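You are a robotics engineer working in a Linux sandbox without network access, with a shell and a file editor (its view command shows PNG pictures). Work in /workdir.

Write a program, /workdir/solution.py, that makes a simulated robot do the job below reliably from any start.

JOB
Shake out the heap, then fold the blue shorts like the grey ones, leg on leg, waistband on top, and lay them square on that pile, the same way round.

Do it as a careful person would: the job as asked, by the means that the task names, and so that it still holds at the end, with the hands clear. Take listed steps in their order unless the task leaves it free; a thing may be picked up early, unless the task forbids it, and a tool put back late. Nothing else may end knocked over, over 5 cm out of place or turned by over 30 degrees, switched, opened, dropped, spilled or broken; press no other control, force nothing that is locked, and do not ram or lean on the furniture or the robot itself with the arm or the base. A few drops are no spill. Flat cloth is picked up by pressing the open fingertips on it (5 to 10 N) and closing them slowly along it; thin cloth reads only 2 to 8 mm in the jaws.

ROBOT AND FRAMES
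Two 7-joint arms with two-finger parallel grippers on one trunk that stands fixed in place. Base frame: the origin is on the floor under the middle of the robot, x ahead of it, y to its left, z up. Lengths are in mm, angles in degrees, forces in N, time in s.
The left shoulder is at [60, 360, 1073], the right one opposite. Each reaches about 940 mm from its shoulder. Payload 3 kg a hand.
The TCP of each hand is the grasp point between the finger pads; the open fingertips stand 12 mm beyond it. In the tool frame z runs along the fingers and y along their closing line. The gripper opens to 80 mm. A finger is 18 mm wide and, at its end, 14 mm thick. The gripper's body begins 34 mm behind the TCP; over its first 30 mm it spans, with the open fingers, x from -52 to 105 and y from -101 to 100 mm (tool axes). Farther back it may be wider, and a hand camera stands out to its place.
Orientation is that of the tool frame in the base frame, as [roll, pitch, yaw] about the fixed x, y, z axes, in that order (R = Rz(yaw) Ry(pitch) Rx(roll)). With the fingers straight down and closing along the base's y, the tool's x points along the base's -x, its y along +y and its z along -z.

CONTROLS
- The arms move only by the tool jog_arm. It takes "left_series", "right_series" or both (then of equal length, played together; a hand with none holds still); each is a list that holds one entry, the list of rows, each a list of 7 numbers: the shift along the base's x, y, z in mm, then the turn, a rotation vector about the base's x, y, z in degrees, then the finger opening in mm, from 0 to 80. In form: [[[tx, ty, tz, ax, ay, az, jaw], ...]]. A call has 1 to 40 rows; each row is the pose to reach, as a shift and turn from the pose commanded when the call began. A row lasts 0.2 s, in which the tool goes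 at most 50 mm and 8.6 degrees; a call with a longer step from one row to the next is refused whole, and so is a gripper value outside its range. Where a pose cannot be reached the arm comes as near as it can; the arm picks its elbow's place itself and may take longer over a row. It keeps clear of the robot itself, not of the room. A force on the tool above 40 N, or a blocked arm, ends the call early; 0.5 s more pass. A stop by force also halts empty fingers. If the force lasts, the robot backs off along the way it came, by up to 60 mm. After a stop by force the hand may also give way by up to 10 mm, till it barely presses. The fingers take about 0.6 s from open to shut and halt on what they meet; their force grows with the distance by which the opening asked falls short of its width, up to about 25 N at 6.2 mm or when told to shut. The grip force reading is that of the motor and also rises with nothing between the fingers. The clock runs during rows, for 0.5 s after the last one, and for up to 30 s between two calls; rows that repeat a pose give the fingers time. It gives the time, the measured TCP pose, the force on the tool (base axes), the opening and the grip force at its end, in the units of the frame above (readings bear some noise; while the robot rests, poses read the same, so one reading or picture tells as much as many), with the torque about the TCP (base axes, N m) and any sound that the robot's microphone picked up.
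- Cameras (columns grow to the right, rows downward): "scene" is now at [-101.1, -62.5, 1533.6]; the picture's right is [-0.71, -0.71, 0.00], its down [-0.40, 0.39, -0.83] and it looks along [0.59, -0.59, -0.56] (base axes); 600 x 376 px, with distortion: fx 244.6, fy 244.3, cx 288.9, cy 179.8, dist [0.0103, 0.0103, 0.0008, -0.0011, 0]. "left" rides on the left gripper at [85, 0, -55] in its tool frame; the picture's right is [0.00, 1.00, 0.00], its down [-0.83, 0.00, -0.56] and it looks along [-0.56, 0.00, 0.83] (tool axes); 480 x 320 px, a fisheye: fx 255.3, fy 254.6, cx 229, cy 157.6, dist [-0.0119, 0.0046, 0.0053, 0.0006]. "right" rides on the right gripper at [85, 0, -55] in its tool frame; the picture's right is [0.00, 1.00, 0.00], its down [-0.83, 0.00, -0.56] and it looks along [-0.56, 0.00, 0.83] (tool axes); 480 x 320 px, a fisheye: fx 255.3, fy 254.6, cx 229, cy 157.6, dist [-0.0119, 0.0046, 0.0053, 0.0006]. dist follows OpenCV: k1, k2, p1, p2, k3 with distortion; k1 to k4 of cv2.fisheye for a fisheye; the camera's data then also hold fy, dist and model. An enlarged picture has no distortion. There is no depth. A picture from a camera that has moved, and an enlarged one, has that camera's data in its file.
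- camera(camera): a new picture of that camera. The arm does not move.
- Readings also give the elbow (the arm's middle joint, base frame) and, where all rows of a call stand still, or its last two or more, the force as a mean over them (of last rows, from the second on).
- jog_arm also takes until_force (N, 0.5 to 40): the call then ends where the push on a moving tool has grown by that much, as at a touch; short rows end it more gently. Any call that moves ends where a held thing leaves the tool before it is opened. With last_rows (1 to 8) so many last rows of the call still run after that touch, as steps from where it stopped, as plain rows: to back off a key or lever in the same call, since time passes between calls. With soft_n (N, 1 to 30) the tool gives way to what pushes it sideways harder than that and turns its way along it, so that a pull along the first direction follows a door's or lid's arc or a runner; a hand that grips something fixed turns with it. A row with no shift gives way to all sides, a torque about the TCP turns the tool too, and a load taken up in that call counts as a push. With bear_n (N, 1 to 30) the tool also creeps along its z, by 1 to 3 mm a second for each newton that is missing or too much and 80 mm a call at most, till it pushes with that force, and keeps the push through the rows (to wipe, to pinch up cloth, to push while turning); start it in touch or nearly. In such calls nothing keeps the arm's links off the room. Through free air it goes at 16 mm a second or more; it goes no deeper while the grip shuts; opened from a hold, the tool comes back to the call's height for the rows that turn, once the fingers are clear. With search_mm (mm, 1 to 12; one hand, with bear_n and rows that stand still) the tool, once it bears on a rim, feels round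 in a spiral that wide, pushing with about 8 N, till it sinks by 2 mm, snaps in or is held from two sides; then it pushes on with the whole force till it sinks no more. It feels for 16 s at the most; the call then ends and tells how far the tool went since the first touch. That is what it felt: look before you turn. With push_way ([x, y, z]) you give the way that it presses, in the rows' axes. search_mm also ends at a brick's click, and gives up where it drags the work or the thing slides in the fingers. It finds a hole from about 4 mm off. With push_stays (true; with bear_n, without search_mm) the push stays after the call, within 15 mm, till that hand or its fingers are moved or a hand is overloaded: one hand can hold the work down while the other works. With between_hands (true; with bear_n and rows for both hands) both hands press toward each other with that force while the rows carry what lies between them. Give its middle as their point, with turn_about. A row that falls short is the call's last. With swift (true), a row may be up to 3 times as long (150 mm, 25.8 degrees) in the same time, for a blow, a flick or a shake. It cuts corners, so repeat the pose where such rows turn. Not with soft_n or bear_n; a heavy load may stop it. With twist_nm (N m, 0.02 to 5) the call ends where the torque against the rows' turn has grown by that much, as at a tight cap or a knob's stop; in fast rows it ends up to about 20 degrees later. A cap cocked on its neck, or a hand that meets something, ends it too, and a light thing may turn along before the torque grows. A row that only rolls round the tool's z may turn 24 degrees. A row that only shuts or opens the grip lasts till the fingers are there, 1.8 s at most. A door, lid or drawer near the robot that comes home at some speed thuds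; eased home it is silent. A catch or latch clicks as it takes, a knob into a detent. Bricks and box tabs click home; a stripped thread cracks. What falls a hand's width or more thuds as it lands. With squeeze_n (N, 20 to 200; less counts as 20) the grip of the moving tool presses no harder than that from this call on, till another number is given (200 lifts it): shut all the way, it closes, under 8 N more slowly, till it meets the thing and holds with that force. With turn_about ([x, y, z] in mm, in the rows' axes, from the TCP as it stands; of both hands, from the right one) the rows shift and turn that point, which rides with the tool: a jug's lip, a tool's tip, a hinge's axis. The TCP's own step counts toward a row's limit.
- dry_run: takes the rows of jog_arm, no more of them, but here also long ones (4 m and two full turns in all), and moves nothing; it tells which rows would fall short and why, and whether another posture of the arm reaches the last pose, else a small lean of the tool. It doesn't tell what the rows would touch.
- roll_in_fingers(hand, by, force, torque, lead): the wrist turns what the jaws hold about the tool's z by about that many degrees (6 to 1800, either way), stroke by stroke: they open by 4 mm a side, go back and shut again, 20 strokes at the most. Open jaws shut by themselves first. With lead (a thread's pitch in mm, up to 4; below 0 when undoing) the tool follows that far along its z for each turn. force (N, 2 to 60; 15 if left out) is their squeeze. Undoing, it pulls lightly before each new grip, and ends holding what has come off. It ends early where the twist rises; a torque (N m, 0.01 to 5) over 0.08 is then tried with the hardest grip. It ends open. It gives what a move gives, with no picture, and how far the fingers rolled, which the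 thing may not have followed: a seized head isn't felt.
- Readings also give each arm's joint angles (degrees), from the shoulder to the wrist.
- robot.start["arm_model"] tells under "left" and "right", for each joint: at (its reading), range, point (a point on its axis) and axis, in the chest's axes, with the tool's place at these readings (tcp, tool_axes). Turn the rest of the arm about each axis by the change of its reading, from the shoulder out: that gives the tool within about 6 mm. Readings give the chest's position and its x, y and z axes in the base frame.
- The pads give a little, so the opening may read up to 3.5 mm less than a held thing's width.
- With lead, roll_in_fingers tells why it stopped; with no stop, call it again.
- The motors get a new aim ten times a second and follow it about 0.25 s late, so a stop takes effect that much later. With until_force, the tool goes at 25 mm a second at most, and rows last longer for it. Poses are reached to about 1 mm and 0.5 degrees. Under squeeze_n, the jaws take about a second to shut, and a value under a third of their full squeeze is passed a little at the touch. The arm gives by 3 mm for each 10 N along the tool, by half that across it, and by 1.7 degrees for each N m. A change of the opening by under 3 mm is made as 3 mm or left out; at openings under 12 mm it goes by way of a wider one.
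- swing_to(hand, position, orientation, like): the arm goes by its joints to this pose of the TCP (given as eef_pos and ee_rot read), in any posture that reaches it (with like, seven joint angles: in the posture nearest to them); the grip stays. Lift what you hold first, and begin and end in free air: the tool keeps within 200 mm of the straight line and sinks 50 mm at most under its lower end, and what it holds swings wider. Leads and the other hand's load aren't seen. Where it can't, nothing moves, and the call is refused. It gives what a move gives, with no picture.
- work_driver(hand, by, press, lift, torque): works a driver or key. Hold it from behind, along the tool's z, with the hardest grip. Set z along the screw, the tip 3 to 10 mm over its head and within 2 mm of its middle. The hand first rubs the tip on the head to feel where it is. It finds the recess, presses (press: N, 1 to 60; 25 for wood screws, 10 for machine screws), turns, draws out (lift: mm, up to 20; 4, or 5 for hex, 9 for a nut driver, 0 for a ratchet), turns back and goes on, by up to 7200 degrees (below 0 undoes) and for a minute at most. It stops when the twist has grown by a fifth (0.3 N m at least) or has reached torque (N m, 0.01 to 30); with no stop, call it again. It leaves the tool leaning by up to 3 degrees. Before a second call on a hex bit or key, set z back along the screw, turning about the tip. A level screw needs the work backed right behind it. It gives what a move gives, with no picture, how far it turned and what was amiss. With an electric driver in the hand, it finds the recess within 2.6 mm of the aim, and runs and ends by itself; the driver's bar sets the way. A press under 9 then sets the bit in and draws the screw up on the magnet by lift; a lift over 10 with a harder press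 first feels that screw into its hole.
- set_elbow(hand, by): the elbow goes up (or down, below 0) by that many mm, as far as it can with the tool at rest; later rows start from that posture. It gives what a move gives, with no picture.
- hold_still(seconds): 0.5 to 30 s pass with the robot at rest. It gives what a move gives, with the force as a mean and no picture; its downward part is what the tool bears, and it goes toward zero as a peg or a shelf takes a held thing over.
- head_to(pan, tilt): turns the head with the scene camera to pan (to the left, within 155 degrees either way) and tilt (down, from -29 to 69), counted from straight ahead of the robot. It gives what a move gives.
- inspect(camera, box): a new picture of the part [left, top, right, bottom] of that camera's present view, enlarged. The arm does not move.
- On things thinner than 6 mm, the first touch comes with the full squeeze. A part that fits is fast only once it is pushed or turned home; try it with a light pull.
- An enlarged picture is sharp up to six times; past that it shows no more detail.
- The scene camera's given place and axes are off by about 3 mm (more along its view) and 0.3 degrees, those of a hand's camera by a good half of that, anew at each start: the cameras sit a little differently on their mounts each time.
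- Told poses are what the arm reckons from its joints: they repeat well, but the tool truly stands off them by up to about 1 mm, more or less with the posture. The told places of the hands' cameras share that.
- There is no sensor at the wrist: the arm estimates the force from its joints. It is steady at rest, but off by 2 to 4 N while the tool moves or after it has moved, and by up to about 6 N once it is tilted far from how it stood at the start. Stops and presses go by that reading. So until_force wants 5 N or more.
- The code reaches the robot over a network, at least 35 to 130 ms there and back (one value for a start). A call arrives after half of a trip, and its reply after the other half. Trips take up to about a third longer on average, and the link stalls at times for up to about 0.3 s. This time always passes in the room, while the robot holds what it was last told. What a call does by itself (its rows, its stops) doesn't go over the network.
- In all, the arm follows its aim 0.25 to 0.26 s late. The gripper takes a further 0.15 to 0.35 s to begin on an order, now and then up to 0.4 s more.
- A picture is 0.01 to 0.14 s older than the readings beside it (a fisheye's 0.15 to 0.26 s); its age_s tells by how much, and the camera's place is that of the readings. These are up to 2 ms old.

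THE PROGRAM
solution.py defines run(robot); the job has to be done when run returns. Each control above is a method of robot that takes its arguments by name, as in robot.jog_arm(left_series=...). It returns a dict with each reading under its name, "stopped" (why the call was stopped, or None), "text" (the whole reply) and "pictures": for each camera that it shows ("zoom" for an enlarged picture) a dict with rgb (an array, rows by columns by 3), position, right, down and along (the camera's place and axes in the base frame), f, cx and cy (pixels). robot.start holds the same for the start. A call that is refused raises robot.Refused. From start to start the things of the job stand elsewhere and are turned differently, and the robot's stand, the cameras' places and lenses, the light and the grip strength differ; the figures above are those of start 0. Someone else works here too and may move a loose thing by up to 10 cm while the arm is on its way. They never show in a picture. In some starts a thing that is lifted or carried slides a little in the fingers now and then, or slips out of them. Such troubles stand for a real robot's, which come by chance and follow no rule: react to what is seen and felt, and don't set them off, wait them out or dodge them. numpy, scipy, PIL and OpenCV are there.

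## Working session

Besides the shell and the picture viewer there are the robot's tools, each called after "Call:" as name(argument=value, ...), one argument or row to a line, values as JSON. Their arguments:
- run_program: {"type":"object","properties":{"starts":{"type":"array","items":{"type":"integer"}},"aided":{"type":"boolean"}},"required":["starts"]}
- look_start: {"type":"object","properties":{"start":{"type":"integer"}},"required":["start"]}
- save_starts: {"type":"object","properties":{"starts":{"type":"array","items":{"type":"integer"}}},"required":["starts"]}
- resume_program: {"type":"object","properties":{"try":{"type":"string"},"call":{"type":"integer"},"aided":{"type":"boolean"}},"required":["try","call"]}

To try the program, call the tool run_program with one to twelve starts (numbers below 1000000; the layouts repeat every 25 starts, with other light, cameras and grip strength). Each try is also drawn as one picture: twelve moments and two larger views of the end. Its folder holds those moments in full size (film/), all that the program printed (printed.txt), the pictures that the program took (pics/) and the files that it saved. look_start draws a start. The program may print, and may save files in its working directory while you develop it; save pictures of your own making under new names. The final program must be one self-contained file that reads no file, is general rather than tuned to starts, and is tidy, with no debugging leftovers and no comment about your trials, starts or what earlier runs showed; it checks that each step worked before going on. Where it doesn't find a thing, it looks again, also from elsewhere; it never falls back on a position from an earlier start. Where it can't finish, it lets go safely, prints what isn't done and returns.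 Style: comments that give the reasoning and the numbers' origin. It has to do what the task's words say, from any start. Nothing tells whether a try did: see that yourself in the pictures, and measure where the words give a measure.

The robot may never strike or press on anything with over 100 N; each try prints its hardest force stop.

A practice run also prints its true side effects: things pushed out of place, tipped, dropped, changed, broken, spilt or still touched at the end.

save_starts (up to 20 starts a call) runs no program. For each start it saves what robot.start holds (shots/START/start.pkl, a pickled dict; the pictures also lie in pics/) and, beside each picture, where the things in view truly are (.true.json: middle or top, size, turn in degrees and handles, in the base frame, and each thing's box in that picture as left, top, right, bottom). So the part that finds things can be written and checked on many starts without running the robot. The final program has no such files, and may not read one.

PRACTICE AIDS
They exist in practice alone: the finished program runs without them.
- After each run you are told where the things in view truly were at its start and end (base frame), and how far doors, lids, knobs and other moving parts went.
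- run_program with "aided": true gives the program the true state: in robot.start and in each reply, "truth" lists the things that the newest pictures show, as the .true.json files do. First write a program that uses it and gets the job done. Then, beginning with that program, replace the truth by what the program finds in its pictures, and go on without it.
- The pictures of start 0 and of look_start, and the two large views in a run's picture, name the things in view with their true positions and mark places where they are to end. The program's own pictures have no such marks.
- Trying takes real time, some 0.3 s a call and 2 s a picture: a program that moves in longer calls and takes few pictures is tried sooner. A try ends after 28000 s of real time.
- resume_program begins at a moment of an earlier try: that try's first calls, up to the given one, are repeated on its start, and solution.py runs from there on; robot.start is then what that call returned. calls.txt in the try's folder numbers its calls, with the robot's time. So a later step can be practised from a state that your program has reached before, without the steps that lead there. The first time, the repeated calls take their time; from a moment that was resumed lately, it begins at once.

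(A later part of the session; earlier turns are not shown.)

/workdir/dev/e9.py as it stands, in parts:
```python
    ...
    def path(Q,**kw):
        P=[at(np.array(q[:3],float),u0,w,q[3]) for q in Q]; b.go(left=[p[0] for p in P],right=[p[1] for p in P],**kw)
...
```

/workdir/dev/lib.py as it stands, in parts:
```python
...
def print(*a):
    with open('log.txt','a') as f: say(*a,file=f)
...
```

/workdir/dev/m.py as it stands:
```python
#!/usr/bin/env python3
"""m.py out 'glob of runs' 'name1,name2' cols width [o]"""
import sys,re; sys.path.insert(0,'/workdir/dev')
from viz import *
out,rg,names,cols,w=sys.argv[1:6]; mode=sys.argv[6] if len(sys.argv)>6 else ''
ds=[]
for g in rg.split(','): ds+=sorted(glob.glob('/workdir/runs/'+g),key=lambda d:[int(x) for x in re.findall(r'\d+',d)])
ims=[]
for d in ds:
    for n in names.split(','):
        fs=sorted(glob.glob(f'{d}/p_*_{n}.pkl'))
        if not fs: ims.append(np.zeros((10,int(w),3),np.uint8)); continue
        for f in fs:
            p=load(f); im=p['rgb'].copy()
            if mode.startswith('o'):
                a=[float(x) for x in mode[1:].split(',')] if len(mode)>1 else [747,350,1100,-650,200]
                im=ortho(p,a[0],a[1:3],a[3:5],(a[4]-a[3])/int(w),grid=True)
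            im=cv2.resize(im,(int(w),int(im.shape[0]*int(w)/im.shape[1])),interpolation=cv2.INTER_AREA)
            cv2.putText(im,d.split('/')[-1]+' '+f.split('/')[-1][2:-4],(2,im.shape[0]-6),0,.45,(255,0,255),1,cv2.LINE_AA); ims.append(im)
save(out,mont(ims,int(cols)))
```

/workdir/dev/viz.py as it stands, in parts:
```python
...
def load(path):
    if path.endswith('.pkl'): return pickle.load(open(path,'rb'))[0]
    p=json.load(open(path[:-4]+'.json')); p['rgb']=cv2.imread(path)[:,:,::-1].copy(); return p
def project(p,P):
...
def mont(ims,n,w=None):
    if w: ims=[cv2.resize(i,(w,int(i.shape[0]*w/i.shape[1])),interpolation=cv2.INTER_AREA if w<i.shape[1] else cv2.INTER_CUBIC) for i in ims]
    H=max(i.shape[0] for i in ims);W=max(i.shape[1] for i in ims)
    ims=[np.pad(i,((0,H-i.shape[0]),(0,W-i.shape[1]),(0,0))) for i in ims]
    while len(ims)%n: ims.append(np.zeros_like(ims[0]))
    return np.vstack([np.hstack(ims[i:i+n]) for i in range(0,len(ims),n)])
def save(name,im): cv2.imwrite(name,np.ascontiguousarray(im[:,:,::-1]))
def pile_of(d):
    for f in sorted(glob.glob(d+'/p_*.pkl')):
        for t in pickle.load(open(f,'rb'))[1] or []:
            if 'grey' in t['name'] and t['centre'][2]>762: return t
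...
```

```bash
cd /workdir && ls runs/016_start0 runs/016_start0/* | head -80; cat runs/016_start0/log.txt; python3 dev/m.py v1.png '016_start[0-9]*' waist 4 400 o
```

```text
runs/016_start0/calls.txt
runs/016_start0/film.png
runs/016_start0/log.txt
runs/016_start0/p_01_head.pkl
runs/016_start0/p_02_hang0.pkl
runs/016_start0/p_03_tip0.pkl
runs/016_start0/p_04_hang1.pkl
runs/016_start0/p_05_tip1.pkl
runs/016_start0/p_06_diag.pkl
runs/016_start0/p_07_tip2.pkl
runs/016_start0/p_08_hem.pkl
runs/016_start0/p_09_waist.pkl
runs/016_start0/p_10_wh.pkl
runs/016_start0/p_11_part.pkl
runs/016_start0/p_12_shifted.pkl
runs/016_start0/p_13_fold.pkl
runs/016_start0/p_14_foldz.pkl
runs/016_start0/p_15_strip.pkl
runs/016_start0/p_16_land.pkl
runs/016_start0/p_17_landR.pkl
runs/016_start0/p_18_pack.pkl
runs/016_start0/p_19_mid.pkl
runs/016_start0/printed.txt
runs/016_start0/solution.py

runs/016_start0:
calls.txt
film
film.png
log.txt
p_01_head.pkl
p_02_hang0.pkl
p_03_tip0.pkl
p_04_hang1.pkl
p_05_tip1.pkl
p_06_diag.pkl
p_07_tip2.pkl
p_08_hem.pkl
p_09_waist.pkl
p_10_wh.pkl
p_11_part.pkl
p_12_shifted.pkl
p_13_fold.pkl
p_14_foldz.pkl
p_15_strip.pkl
p_16_land.pkl
p_17_landR.pkl
p_18_pack.pkl
p_19_mid.pkl
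pics
printed.txt
solution.py

runs/016_start0/film:
00_0s.png
01_20s.png
02_34s.png
03_56s.png
04_69s.png
05_90s.png
06_104s.png
07_126s.png
08_146s.png
09_174s.png
10_198s.png
11_230s.png

runs/016_start0/pics:
000_left.json
000_left.png
000_right.json
000_right.png
000_scene.json
000_scene.png
003_scene.json
003_scene.png
009_zoom.json
009_zoom.png
014_zoom.json
014_zoom.png
variant grip 0 tilt 0 transfer 0
  T head [[583, -344, 746], [589, -461, 746], [697, -476, 748], [724, -326, 748]] neck [652.0, -431.0, 746.0] open 0.18 top 863.0
heap t 8.8 l:[480, 260, 1000] F[0.2, 0.9, -0.3] w80.0 g0.1 r:[630, -350, 810] F[1.2, 2.5, 2.4] w10.7 g23.7 
up t 12.8 l:[480, 260, 1000] F[-0.5, 1.8, 0.8] w80.0 g0.1 r:[571, -20, 1279] F[0.0, 2.1, -1.3] w9.8 g21.0 
  T hang0 [[526, -121, 905], [638, -35, 1098], [625, 8, 1088], [537, -12, 908]] neck [573.0, 37.0, 1028.0] open 0.11 top 1299.0
  hang 426.0
  T tip0 [[538, -206, 746], [681, -429, 746], [707, -351, 750], [510, -109, 753]] neck [654.0, -235.0, 748.0] open 0.31 top 824.0
  tip [ 513.73319878 -135.53470062] [-0.02932795  0.99956984]
 PINCH right z759.5>759.2 6.2s F4.1>4.5 w6.3 g12.3 
up t 38.8 l:[480, 260, 1000] F[-0.1, 2.4, 0.3] w80.0 g0.0 r:[569, 50, 1448] F[-0.6, 2.0, -2.5] w5.2 g25.6 
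  T hang1 [[581, 80, 1043], [533, -31, 830], [597, 131, 1145], [576, 75, 1458]] neck [574.0, 85.0, 1303.0] open 0.12 top 1464.0
  hang 627.0
  T tip1 [[671, -301, 755], [490, -90, 747], [684, -478, 750], [578, -504, 981]] neck [628.0, -537.0, 845.0] open 0.36 top 999.0
  tip [ 504.45261518 -101.74195201] [0.08071892 0.9967369 ]
 PINCH left z759.6>759.4 4.2s F2.9>6.4 w4.6 g25.2 
lifted t 62.9 l:[479, 25, 1217] F[1.0, -0.5, -0.6] w4.6 g25.7 r:[480, -445, 1220] F[-1.2, 2.1, 0.0] w5.2 g24.5 
taut t 66.0 l:[480, 79, 1218] F[0.6, -2.2, 0.4] w4.5 g25.1 r:[480, -497, 1220] F[-1.8, 5.1, -0.6] w5.5 g24.5 stopped in row 13 (right hand): the force on the tool changed by as mu
  span 470 576.0
shaken t 69.0 l:[479, 74, 1217] F[0.6, 0.4, -1.5] w4.6 g24.8 r:[480, -493, 1220] F[-0.8, 4.6, 0.4] w5.4 g24.6 
  T diag [[452, -336, 867], [481, 83, 1204], [440, -313, 986], [493, -468, 1216]] neck [487.0, -441.0, 1087.0] open 0.15 top 1234.0
  depth 207.0
laid t 74.4 l:[820, 80, 800] F[0.5, -2.2, 0.4] w4.5 g25.1 r:[820, -486, 800] F[-1.5, 3.1, 1.7] w5.4 g24.6 
  T tip2 [[567, -301, 747], [823, 87, 787], [639, -308, 790], [833, -462, 797]] neck [731.0, -440.0, 751.0] open 0.39 top 816.0
  tip [ 573.59321982 -305.36018873] [-0.99911341  0.04209986]
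 PINCH right z766.6>761.0 3.4s F2.7>5.3 w3.6 g24.6 
lifted t 90.0 l:[520, 23, 1249] F[-0.9, 0.9, -0.5] w4.5 g24.3 r:[519, -424, 1248] F[0.1, 3.0, -2.2] w3.4 g25.2 
taut t 95.2 l:[520, 128, 1250] F[-0.1, -1.0, -0.4] w4.5 g24.7 r:[520, -530, 1247] F[-0.1, 5.3, 0.0] w3.4 g24.9 stopped in row 23 (left hand): the force on the tool changed by as muc
  span 447.68602775265055 658.5
shaken t 98.2 l:[520, 84, 1249] F[-0.1, -1.1, -0.3] w4.6 g24.9 r:[519, -487, 1248] F[1.5, 2.8, -0.9] w3.4 g24.5 
  T hem [[517, -484, 1224], [516, 92, 1237], [532, -14, 874], [532, -370, 827]] neck [512.0, -192.0, 838.0] open 0.14 top 1266.0
laid t 104.5 l:[450, 81, 806] F[-0.2, 1.7, 1.5] w4.3 g25.4 r:[450, -490, 805] F[-1.0, 1.8, 0.5] w3.4 g24.6 
  T waist [[402, -468, 744], [451, 102, 768], [774, -12, 754], [823, -375, 759]] neck [809.0, -195.0, 747.0] open 0.66 top 798.0
 PINCH left z762.5>762.2 2.4s F2.7>6.5 w3.0 g25.1 
 PINCH right z760.6>760.3 2.2s F2.9>5.9 w6.1 g24.9 
lifted t 126.0 l:[480, -46, 1268] F[-0.3, 1.3, -1.4] w3.0 g24.8 r:[480, -336, 1268] F[-0.6, 2.4, -1.6] w4.3 g24.9 
taut t 128.3 l:[480, -15, 1269] F[1.3, -1.2, -1.6] w3.0 g25.1 r:[480, -365, 1267] F[0.1, 4.8, 0.5] w4.3 g25.0 stopped in row 8 (right hand): the force on the tool changed by as muc
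  span 290 349.5
shaken t 131.4 l:[480, -18, 1269] F[-0.4, 0.9, -1.6] w3.0 g24.6 r:[479, -362, 1268] F[0.5, 2.8, 0.3] w4.3 g24.9 
  T wh [[482, -459, 826], [432, 24, 806], [494, -5, 1266], [495, -373, 1268]] neck [499.0, -185.0, 1263.0] open 0.13 top 1282.0
dragged t 139.0 l:[715, -18, 768] F[-1.4, 1.2, 1.2] w2.9 g25.6 r:[716, -362, 767] F[-2.5, 2.0, 1.9] w4.3 g24.8 
  T part [[383, -477, 630], [363, 70, 613], [728, -1, 754], [746, -375, 754]] neck [735.0, -187.0, 747.0] open 0.71 top 765.0
  band [724.   0.] [ 750.   -379.59] 68.0
  !! short right [704. -13. 777.] [703.6 -14.4 784.1] 0 [163.7, -98.8, -90.6, 73.6, -98.2, 87.0, 58.1] t: 149.5 left_eef_pos: [440.5, 54.8, 776.9] left_ee_rot: [179.8, -0.2, -180.0] left_contact_force: [0.8, 2.8, 0.8] left_wrist_torque: [-0.46, 0.04, 0.09] left_width: 50.1 left_gripper_force: 0.0 left_
  !! short right [704. -14. 740.] [703.1 -16.9 770. ] 0 [163.4, -99.6, -91.6, 73.6, -98.7, 85.8, 58.4] t: 151.1 left_eef_pos: [440.4, 55.0, 777.2] left_ee_rot: [179.8, -0.2, -180.0] left_contact_force: [0.6, 2.8, 1.0] left_wrist_torque: [-0.46, 0.02, 0.08] left_width: 50.1 left_gripper_force: 0.1 left_
 PINCH right z770.0>766.5 2.5s F2.1>4.9 w1.6 g22.3 
 PINCH left z760.2>759.5 2.0s F1.4>8.5 w2.5 g24.8 
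  !! short left [440. 194. 777.] [440.8  82.4 774.4] 1 [43.1, 23.7, -5.7, 140.8, 6.9, 16.3, 31.6] t: 158.7 left_eef_pos: [440.8, 82.4, 774.4] left_ee_rot: [179.4, -0.2, -179.7] left_contact_force: [2.6, 0.7, 0.2] left_wrist_torque: [-0.18, 0.2, -0.08] left_width: 2.5 left_gripper_force: 25.7 left_
  !! short right [703. 123. 777.] [701.6 -12.  776. ] 9 [163.9, -97.8, -93.0, 73.6, -96.7, 84.9, 58.1] t: 158.7 left_eef_pos: [440.8, 82.4, 774.4] left_ee_rot: [179.4, -0.2, -179.7] left_contact_force: [2.6, 0.7, 0.2] left_wrist_torque: [-0.18, 0.2, -0.08] left_width: 2.5 left_gripper_force: 25.7 left_
shifted t 158.7 l:[441, 82, 774] F[2.6, 0.7, 0.2] w2.5 g25.7 r:[702, -12, 776] F[-1.7, 1.0, 0.5] w1.6 g21.7 
  T shifted [[394, -451, 600], [356, 110, 635], [729, -9, 764], [722, -366, 754]] neck [721.0, -181.0, 747.0] open 0.66 top 777.0
  !! short left [ 440. -299.  775.] [440.6  91.3 781.1] 1 [42.6, 22.1, -6.1, 142.0, 6.6, 16.7, 31.0] t: 159.5 left_eef_pos: [440.6, 91.3, 781.1] left_ee_rot: [179.3, -0.2, -179.6] left_contact_force: [2.0, -1.6, -0.5] left_wrist_torque: [0.1, -0.04, -0.18] left_width: 2.5 left_gripper_force: 24.9 lef
  !! short right [ 703. -228.  775.] [701.2 -12.  777.3] 0 [163.9, -97.7, -92.9, 73.8, -96.7, 85.0, 58.2] t: 159.5 left_eef_pos: [440.6, 91.3, 781.1] left_ee_rot: [179.3, -0.2, -179.6] left_contact_force: [2.0, -1.6, -0.5] left_wrist_torque: [0.1, -0.04, -0.18] left_width: 2.5 left_gripper_force: 24.9 lef
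folded t 159.5 l:[441, 91, 781] F[2.0, -1.6, -0.5] w2.5 g24.9 r:[701, -12, 777] F[-2.7, 1.6, 1.9] w1.6 g22.1 
  T fold [[396, -438, 587], [381, 125, 608], [721, 4, 757], [709, -363, 754]] neck [714.0, -177.0, 747.0] open 0.65 top 765.0
  T foldz [[396, -438, 587], [381, 125, 608], [721, 4, 757], [709, -363, 754]] neck [714.0, -177.0, 747.0] open 0.65 top 765.0
  M,S [706.  16.] [ 710. -360.]
 PINCH right z762.6>761.4 3.5s F1.0>10.3 w4.2 g24.5 
 PINCH left z762.4>760.9 3.4s F-0.3>10.0 w5.4 g24.7 
  w 337.9161138507603
lifted t 185.6 l:[519, -2, 1265] F[0.2, 0.6, -1.6] w5.0 g25.0 r:[520, -341, 1268] F[-0.5, 2.0, -1.0] w3.9 g25.0 
taut t 187.2 l:[518, 5, 1264] F[1.8, -1.5, -0.2] w5.0 g25.0 r:[520, -348, 1268] F[0.1, 4.7, -0.1] w3.9 g25.3 stopped in row 5 (right hand): the force on the tool changed by as muc
  w 347.6
shaken t 190.2 l:[521, -2, 1271] F[0.8, 0.6, -0.3] w5.0 g25.0 r:[520, -351, 1270] F[-0.8, 2.0, 0.8] w3.9 g24.5 
  T strip [[486, -438, 812], [490, 23, 812], [522, 11, 1268], [530, -367, 1271]] neck [540.0, -183.0, 1264.0] open 0.11 top 1283.0
landed t 197.6 l:[364, -70, 996] F[0.1, 2.0, -0.9] w4.8 g25.6 r:[365, -417, 995] F[-0.3, 1.2, 2.1] w3.8 g25.4 
  T land [[656, -512, 762], [661, 15, 749], [365, -57, 993], [375, -434, 996]] neck [388.0, -249.0, 987.0] open 0.63 top 1008.0
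  T landR [[656, -512, 762], [661, 15, 749], [366, -57, 993], [375, -434, 996]] neck [388.0, -250.0, 987.0] open 0.63 top 1008.0
crossed t 202.3 l:[701, -71, 773] F[-0.1, -1.2, 0.6] w5.0 g25.1 r:[700, -418, 774] F[-1.4, 1.5, 1.3] w3.9 g24.8 
  T pack [[657, -518, 760], [661, 16, 748], [725, -60, 756], [727, -437, 754]] neck [728.0, -251.0, 747.0] open 0.56 top 773.0
  grip [ 588. -503.] 0 uv [  -5. -385.] lead -87.33374045908067 433.65993112222407 size 270.0 554.0
 PINCH right z761.3>760.9 2.4s F2.4>9.9 w7.6 g14.9 
  path [[588.0, -503.0, 0.0], [576.0, -575.0, -2.0], [567.0, -648.0, -3.0], [564.0, -720.0, -3.0], [567.0, -792.0, -3.0], [577.0, -864.0, -2.0], [595.0, -936.0, 0.0], [623.0, -1006.0, 3.0], [660.0, -1073.0, 7.0]]
  T mid [[634, -805, 788], [622, -236, 757], [709, -362, 756], [704, -727, 787]] neck [708.0, -549.0, 774.0] open 0.54 top 809.0
```

View /workdir/v1.png

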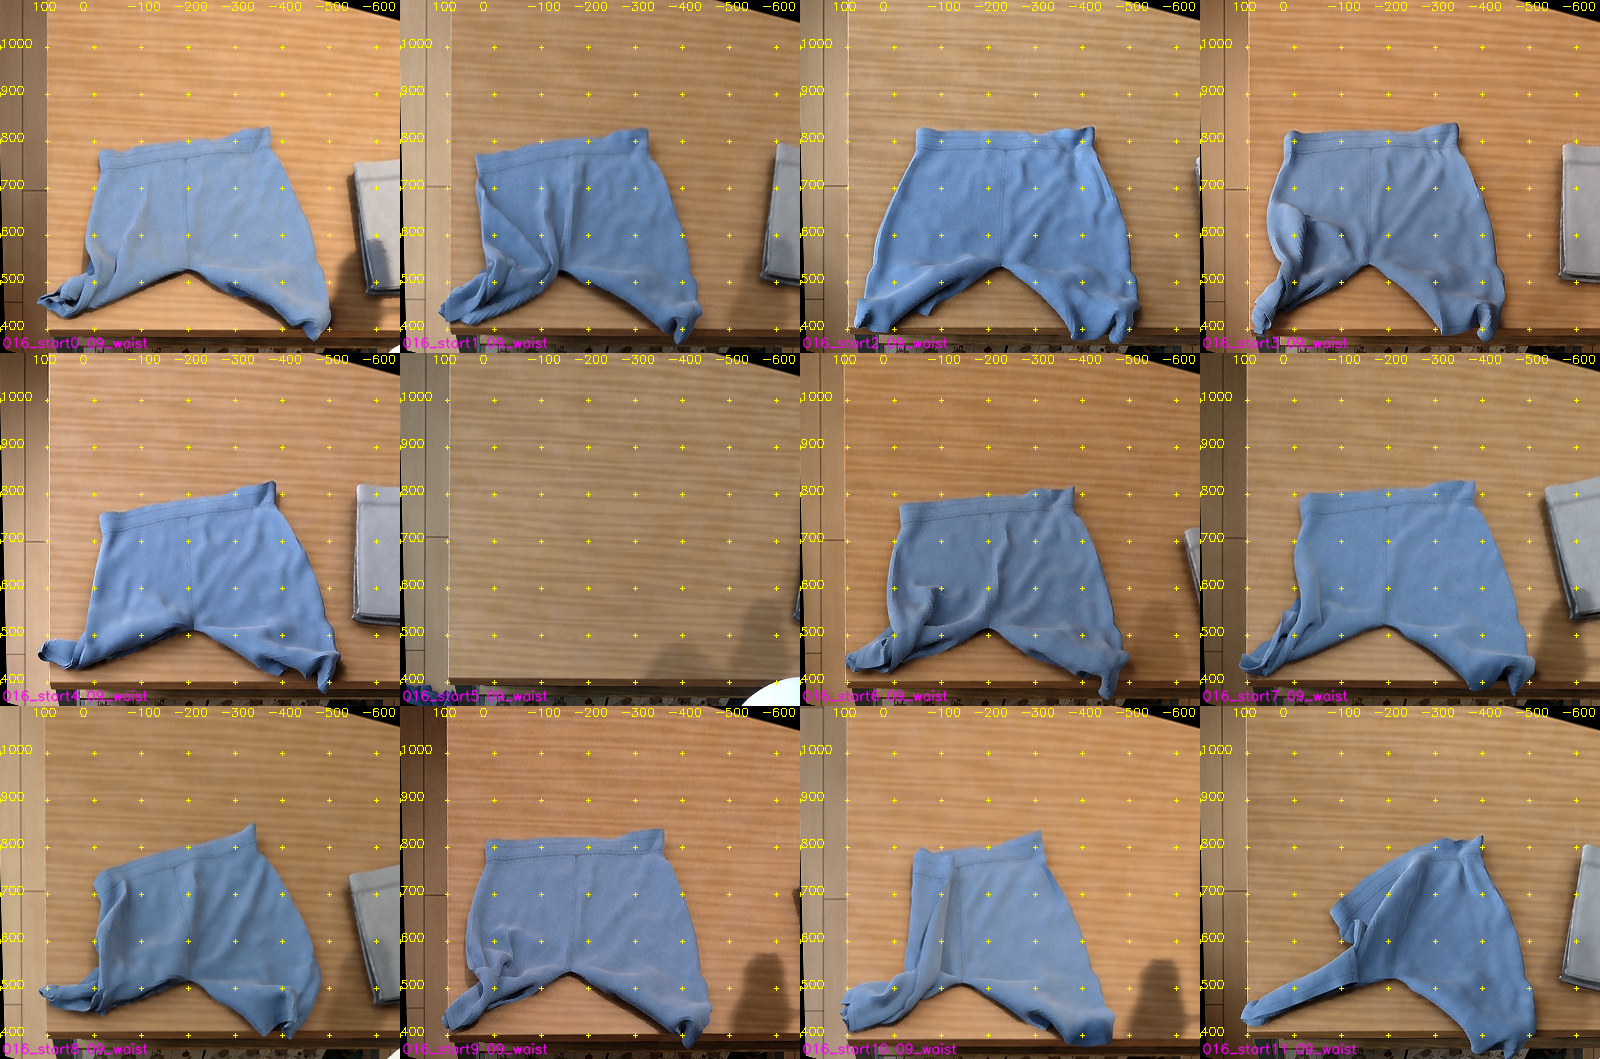

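View /workdir/start0/pics/000_scene.png

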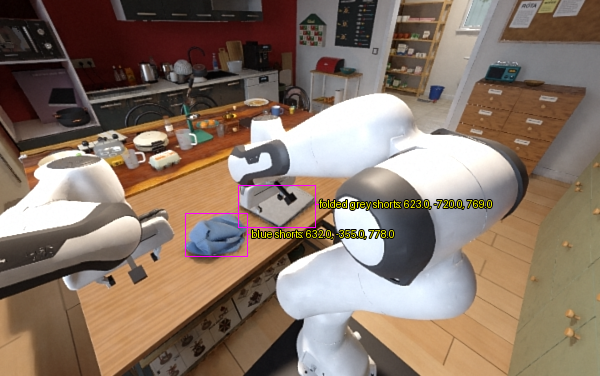

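```bash
cd /workdir && grep -h "!! stopped" runs/01[2-6]*/log.txt runs/00[7-9]*/log.txt | cut -c1-140 | sed 's/row [0-9]*/row N/' | sort | uniq -c | sort -rn | head -20; cat runs/016_start6/printed.txt | tail -20 | cut -c1-400; python3 dev/m.py v1.png '016_start[13479]' land,landR,pack,mid,held,heldL,finalR,final 8 250
```

```text
      4   !! stopped stopped in row N (right hand): the force on the tool passed its limit at 40 N (the readings are from after the
      2   !! stopped stopped in row N (left hand): the force on the tool passed its limit at 51 N (the readings are from after the stop); the comma
      2   !! stopped stopped in row N (left hand): the force on the tool passed its limit at 40 N (the readings are from after the stop); the comma
      1   !! stopped stopped in row N (right hand): the force on the tool passed its limit at 40 N (the readings are from after the stop); the comma
      1   !! stopped stopped in row N (left hand): the force on the tool passed its limit at 58 N (the readings are from after the stop); the comma
      1   !! stopped stopped in row N (left hand): the force on the tool passed its limit at 42 N (the readings are from after the stop); the comma
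      1   !! stopped stopped in row N (left hand): the force on the tool passed its limit at 40 N (the readings are from after the 
      1   !! stopped stopped in row N (left hand): the force on the tool passed its limit at 40 N (the readings are from after the
```

View /workdir/v1.png

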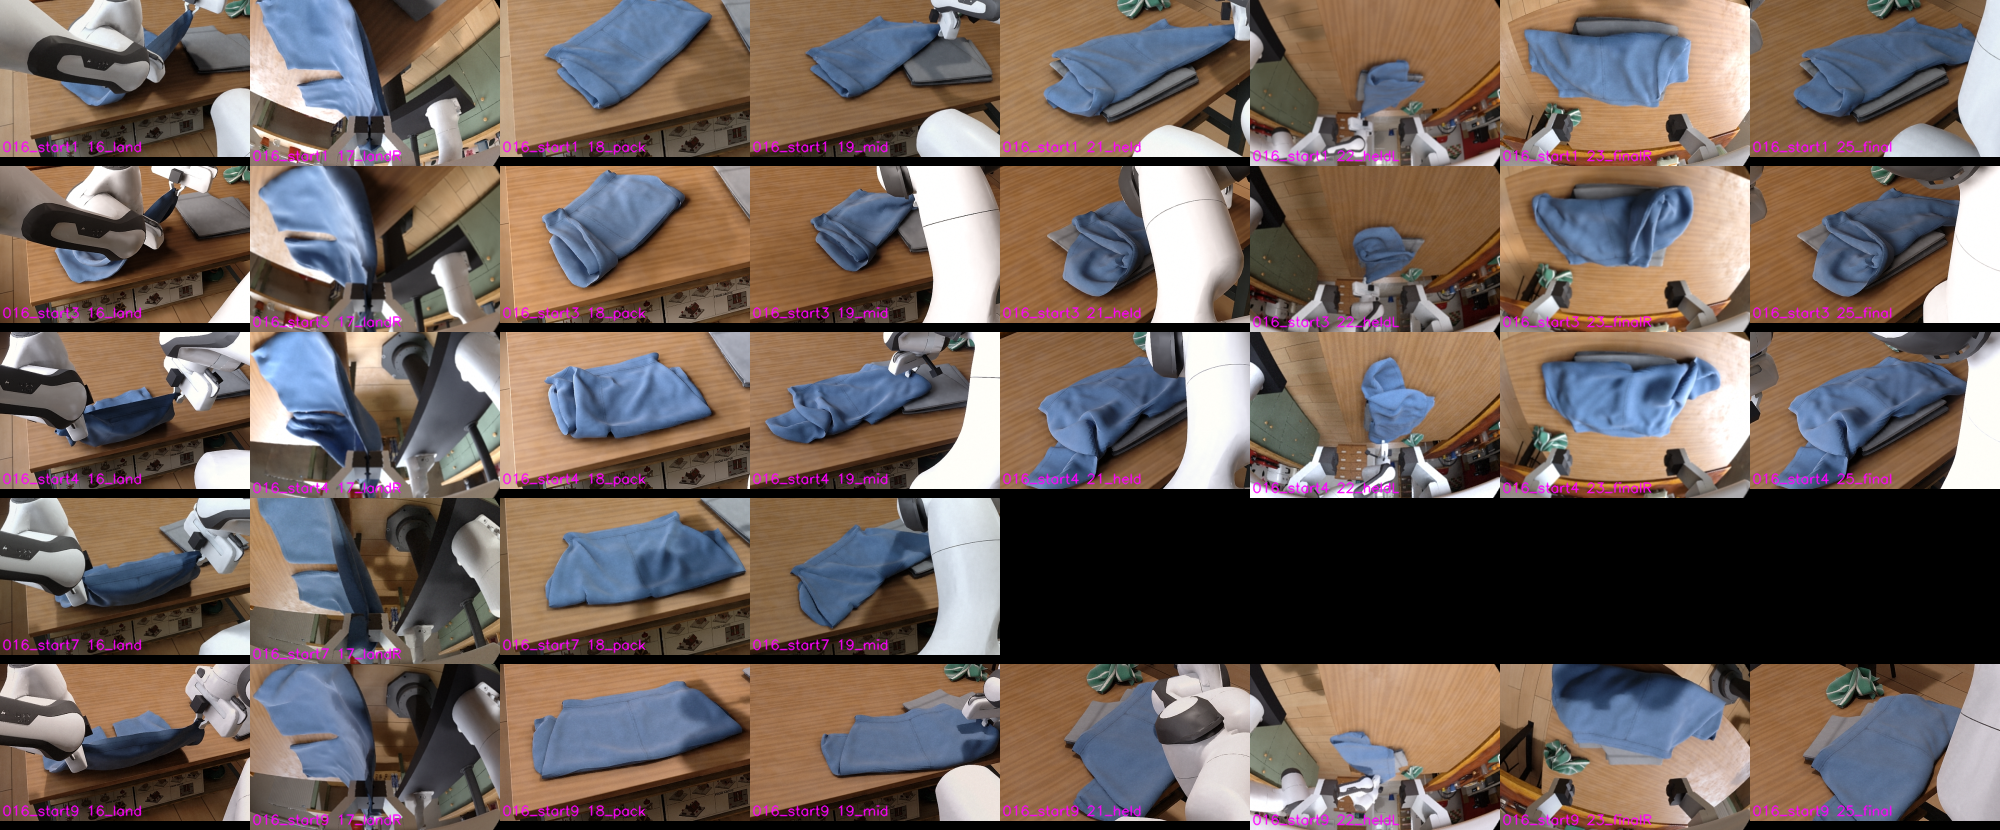

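```bash
cd /workdir && cat > /tmp/c.py <<'E'
import sys; sys.path.insert(0,'/workdir/dev')
from viz import *
import json
def lr(im):
    im=cv2.GaussianBlur(im.astype(np.float32),(0,0),1)+3; return np.log(im[...,2]/im[...,0]),np.log(im[...,1]**2/im[...,0]/im[...,2])/2,im.mean(-1)
def at(p,P):
    uv=project(p,np.array(P,float)).astype(np.float32); return [cv2.remap(c,uv[...,0],uv[...,1],cv2.INTER_LINEAR) for c in lr(p['rgb'])]
g=lambda c,r,z: np.stack([*np.meshgrid(np.linspace(c[0]-r,c[0]+r,30),np.linspace(c[1]-r,c[1]+r,30)),np.full((30,30),z)],-1)
for k in range(25):
    s=pickle.load(open(f'shots/{k}/start.pkl','rb')); p=s['pictures']['scene']
    b=at(p,g((632,-355),50,810)); t=at(p,g((850,-300),60,745))
    print(k,'blue',np.percentile(b[0],[5,50,95]).round(2),'table',np.percentile(t[0],[5,50,95]).round(2),end='  ')
    p=s['pictures']['right']; b=at(p,g((632,-355),50,810)); t=at(p,g((850,-300),60,745))
    print('R blue',np.percentile(b[0],[5,50,95]).round(2),'table',np.percentile(t[0],[5,50,95]).round(2))
for d in sorted(glob.glob('runs/016*')):
    t=pile_of(d); p=load(glob.glob(d+'/p_01_head.pkl')[0])
    if t: print(d,'pile',np.percentile(at(p,g(np.array(t['centre'][:2])+[0,60],50,777))[0],[5,50,95]).round(2),'blue',np.percentile(at(p,g((632,-355),50,810))[0],[5,50,95]).round(2),'table',np.percentile(at(p,g((850,-100),60,745))[0],[5,50,95]).round(2),t['centre'],t['yaw'])
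E
python3 /tmp/c.py; ls runs/*/p_*pile*.pkl runs/*/p_*finalR*.pkl | wc -l; ls runs/00[2-9]*/ runs/012_start0 | grep pkl | sed 's/p_[0-9]*_//' | sort | uniq -c | sort -rn | head -50 | tr '\n' ' '
```

```text
0 blue [0.23 0.35 0.47] table [-0.71 -0.67 -0.2 ]  R blue [0.2  0.37 0.45] table [-0.62 -0.57  0.21]
1 blue [0.49 0.58 0.73] table [-0.68 -0.63 -0.05]  R blue [0.34 0.5  0.65] table [-0.6  -0.56  0.15]
2 blue [0.57 0.71 0.83] table [-0.63 -0.59 -0.53]  R blue [0.43 0.58 0.72] table [-0.54 -0.48 -0.14]
3 blue [0.36 0.5  0.64] table [-0.85 -0.8  -0.74]  R blue [0.04 0.51 0.64] table [-0.62 -0.5  -0.15]
4 blue [0.49 0.68 0.82] table [-0.63 -0.6  -0.55]  R blue [0.51 0.64 0.73] table [-0.45 -0.4  -0.27]
5 blue [0.63 0.72 0.91] table [-0.59 -0.55 -0.49]  R blue [0.39 0.56 0.68] table [-0.54 -0.5   0.38]
6 blue [0.43 0.55 0.66] table [-0.9  -0.84 -0.77]  R blue [0.42 0.53 0.71] table [-0.67 -0.61  0.43]
7 blue [0.48 0.55 0.67] table [-0.63 -0.59 -0.53]  R blue [0.29 0.47 0.61] table [-0.61 -0.43 -0.17]
8 blue [0.46 0.54 0.68] table [-0.72 -0.68 -0.25]  R blue [-0.19  0.55  0.64] table [-0.52 -0.48  0.43]
9 blue [0.35 0.43 0.57] table [-0.75 -0.71 -0.66]  R blue [0.27 0.48 0.59] table [-0.58 -0.52  0.47]
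10 blue [0.11 0.37 0.5 ] table [-0.73 -0.69 -0.53]  R blue [0.25 0.39 0.47] table [-0.61 -0.57 -0.45]
11 blue [0.55 0.68 0.8 ] table [-0.69 -0.65 -0.57]  R blue [0.47 0.6  0.81] table [-0.55 -0.5   0.35]
12 blue [0.48 0.6  0.74] table [-0.72 -0.68 -0.62]  R blue [0.37 0.58 0.67] table [-0.6  -0.45 -0.24]
13 blue [0.55 0.68 0.8 ] table [-0.7  -0.66 -0.59]  R blue [0.49 0.59 0.83] table [-0.6  -0.55 -0.39]
14 blue [0.57 0.68 0.84] table [-0.64 -0.59 -0.49]  R blue [0.41 0.56 0.7 ] table [-0.53 -0.25 -0.1 ]
15 blue [0.44 0.63 0.8 ] table [-0.65 -0.61 -0.56]  R blue [-0.14  0.61  0.69] table [-0.42 -0.35  0.02]
16 blue [0.47 0.57 0.69] table [-0.83 -0.79 -0.72]  R blue [-0.3   0.47  0.54] table [-0.65 -0.55 -0.2 ]
17 blue [0.43 0.54 0.7 ] table [-0.72 -0.57 -0.01]  R blue [0.39 0.55 0.72] table [-0.56 -0.5  -0.1 ]
18 blue [0.5  0.6  0.73] table [-0.64 -0.59 -0.54]  R blue [0.36 0.49 0.58] table [-0.58 -0.54 -0.49]
19 blue [0.32 0.58 0.74] table [-0.65 -0.61 -0.51]  R blue [0.29 0.51 0.62] table [-0.58 -0.53  0.24]
20 blue [0.49 0.62 0.74] table [-0.8  -0.75 -0.68]  R blue [0.43 0.55 0.75] table [-0.6  -0.55  0.6 ]
21 blue [0.51 0.6  0.74] table [-0.6  -0.56 -0.38]  R blue [-0.25  0.49  0.58] table [-0.44 -0.4  -0.23]
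22 blue [0.61 0.79 0.96] table [-0.62 -0.57  0.03]  R blue [0.53 0.73 0.89] table [-0.53 -0.48  0.41]
23 blue [0.51 0.75 0.88] table [-0.61 -0.56  0.07]  R blue [0.44 0.63 0.76] table [-0.52 -0.47 -0.07]
24 blue [0.43 0.53 0.68] table [-0.78 -0.74 -0.67]  R blue [-0.18  0.52  0.6 ] table [-0.58 -0.52 -0.08]
runs/016_start0 pile [-0.1  -0.09 -0.08] blue [0.07 0.6  0.9 ] table [-0.72 -0.67 -0.64] [623.0, -720.0, 769.0] -83.0
runs/016_start1 pile [0.03 0.04 0.05] blue [0.51 0.64 0.88] table [-0.62 -0.59 -0.55] [621.0, -724.0, 769.0] -96.0
runs/016_start10 pile [-0.09 -0.08 -0.07] blue [0.1  0.6  0.85] table [-0.67 -0.63 -0.59] [637.0, -826.0, 769.0] -90.0
runs/016_start11 pile [0.08 0.09 0.09] blue [0.58 0.7  0.88] table [-0.7  -0.64 -0.59] [607.0, -729.0, 769.0] -99.0
runs/016_start2 pile [0.11 0.12 0.13] blue [0.61 0.76 0.94] table [-0.61 -0.56 -0.52] [629.0, -800.0, 769.0] -81.0
runs/016_start3 pile [-0.07 -0.06 -0.05] blue [0.38 0.52 0.66] table [-0.82 -0.75 -0.71] [632.0, -714.0, 769.0] -91.0
runs/016_start4 pile [0.08 0.09 0.09] blue [0.5  0.69 0.89] table [-0.6  -0.55 -0.52] [655.0, -696.0, 769.0] -91.0
runs/016_start5 pile [0.14 0.15 0.16] blue [0.68 0.84 1.13] table [-0.53 -0.48 -0.44] [630.0, -800.0, 769.0] -100.0
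runs/016_start6 pile [-0.06 -0.04 -0.03] blue [0.43 0.55 0.68] table [-0.86 -0.79 -0.75] [608.0, -795.0, 769.0] -75.0
runs/016_start7 pile [0.07 0.07 0.08] blue [0.49 0.66 0.89] table [-0.63 -0.57 -0.54] [691.0, -703.0, 769.0] -76.0
runs/016_start8 pile [-0.    0.    0.01] blue [0.46 0.59 0.82] table [-0.66 -0.62 -0.58] [612.0, -717.0, 769.0] -77.0
runs/016_start9 pile [-0.04 -0.04 -0.03] blue [0.39 0.57 0.74] table [-0.72 -0.67 -0.63] [610.0, -813.0, 769.0] -76.0
25
     37 head.pkl      25 tip2.pkl      25 tip1.pkl      25 tip0.pkl      25 hang1.pkl      25 hang0.pkl      25 diag.pkl      23 flat.pkl      13 waist.pkl      13 hem.pkl      12 wh.pkl      12 waistRz.pkl      12 waistR.pkl      12 tip1L.pkl      12 heap.pkl      11 side.pkl      11 R.pkl      11 L.pkl       5 p_b.pkl       5 p_a.pkl       1 wfoldz.pkl       1 wfold.pkl       1 strip.pkl       1 part.pkl       1 p_scenez.pkl       1 p_scene.pkl       1 p_pilez4.pkl       1 p_pilez3.pkl       1 p_pilez2.pkl       1 p_pilez1.pkl       1 p_pilez.pkl       1 p_pile.pkl       1 p_heapz.pkl       1 p_heap.pkl       1 p_e.pkl       1 p_d.pkl       1 p_c.pkl       1 head2.pkl       1 finalR.pkl       1 final.pkl       1 edge.pkl 
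```

```bash
cd /workdir && ls runs/*/p_*pile*.pkl; cat > /tmp/c.py <<'E'
import sys; sys.path.insert(0,'/workdir/dev')
from viz import *
ims=[]
for f in sorted(glob.glob('runs/*/p_*pile*.pkl')+glob.glob('runs/00*/p_pile*.pkl')):
    p=pickle.load(open(f,'rb')); p=p[0] if isinstance(p,tuple) else p
    print(f,np.round(p['position']),p['rgb'].shape); ims.append(p['rgb'])
for k in range(6): ims.append(pickle.load(open(f'shots/{k}/start.pkl','rb'))['pictures']['right']['rgb'])
save('v1.png',mont(ims,5,400))
E
python3 /tmp/c.py; cat runs/016_start6/calls.txt | tail -32 | cut -c1-200
```

```text
runs/004_start0/p_pile.pkl
runs/004_start0/p_pilez.pkl
runs/004_start0/p_pilez1.pkl
runs/004_start0/p_pilez2.pkl
runs/004_start0/p_pilez3.pkl
runs/004_start0/p_pilez4.pkl
runs/004_start0/p_pile.pkl [ 605. -694. 1139.] (320, 480, 3)
runs/004_start0/p_pile.pkl [ 605. -694. 1139.] (320, 480, 3)
runs/004_start0/p_pilez.pkl [ 605. -694. 1139.] (480, 480, 3)
runs/004_start0/p_pilez.pkl [ 605. -694. 1139.] (480, 480, 3)
runs/004_start0/p_pilez1.pkl [ 604. -694. 1139.] (480, 480, 3)
runs/004_start0/p_pilez1.pkl [ 604. -694. 1139.] (480, 480, 3)
runs/004_start0/p_pilez2.pkl [ 605. -694. 1139.] (480, 480, 3)
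runs/004_start0/p_pilez2.pkl [ 605. -694. 1139.] (480, 480, 3)
runs/004_start0/p_pilez3.pkl [ 605. -694. 1139.] (480, 480, 3)
runs/004_start0/p_pilez3.pkl [ 605. -694. 1139.] (480, 480, 3)
runs/004_start0/p_pilez4.pkl [ 604. -694. 1139.] (480, 480, 3)
runs/004_start0/p_pilez4.pkl [ 604. -694. 1139.] (480, 480, 3)
82 190.3 s jog_arm
83 191.1 s jog_arm
84 193.4 s jog_arm
85 193.5 s inspect
86 196.3 s jog_arm
87 200.9 s jog_arm
88 201.1 s inspect
89 201.2 s camera
90 205.6 s jog_arm
91 207.0 s jog_arm
92 208.6 s jog_arm
93 211.6 s jog_arm
94 211.7 s inspect
95 215.3 s jog_arm
96 217.2 s jog_arm
97 223.4 s jog_arm
98 228.5 s jog_arm
99 228.6 s inspect
100 237.9 s jog_arm
101 238.9 s jog_arm
102 240.8 s head_to
103 240.9 s camera
104 241.0 s inspect
105 241.2 s camera
106 244.3 s jog_arm
107 246.1 s jog_arm
108 248.5 s jog_arm
109 248.6 s camera
110 252.8 s jog_arm
111 253.9 s head_to
112 254.0 s camera
113 254.1 s inspect
```

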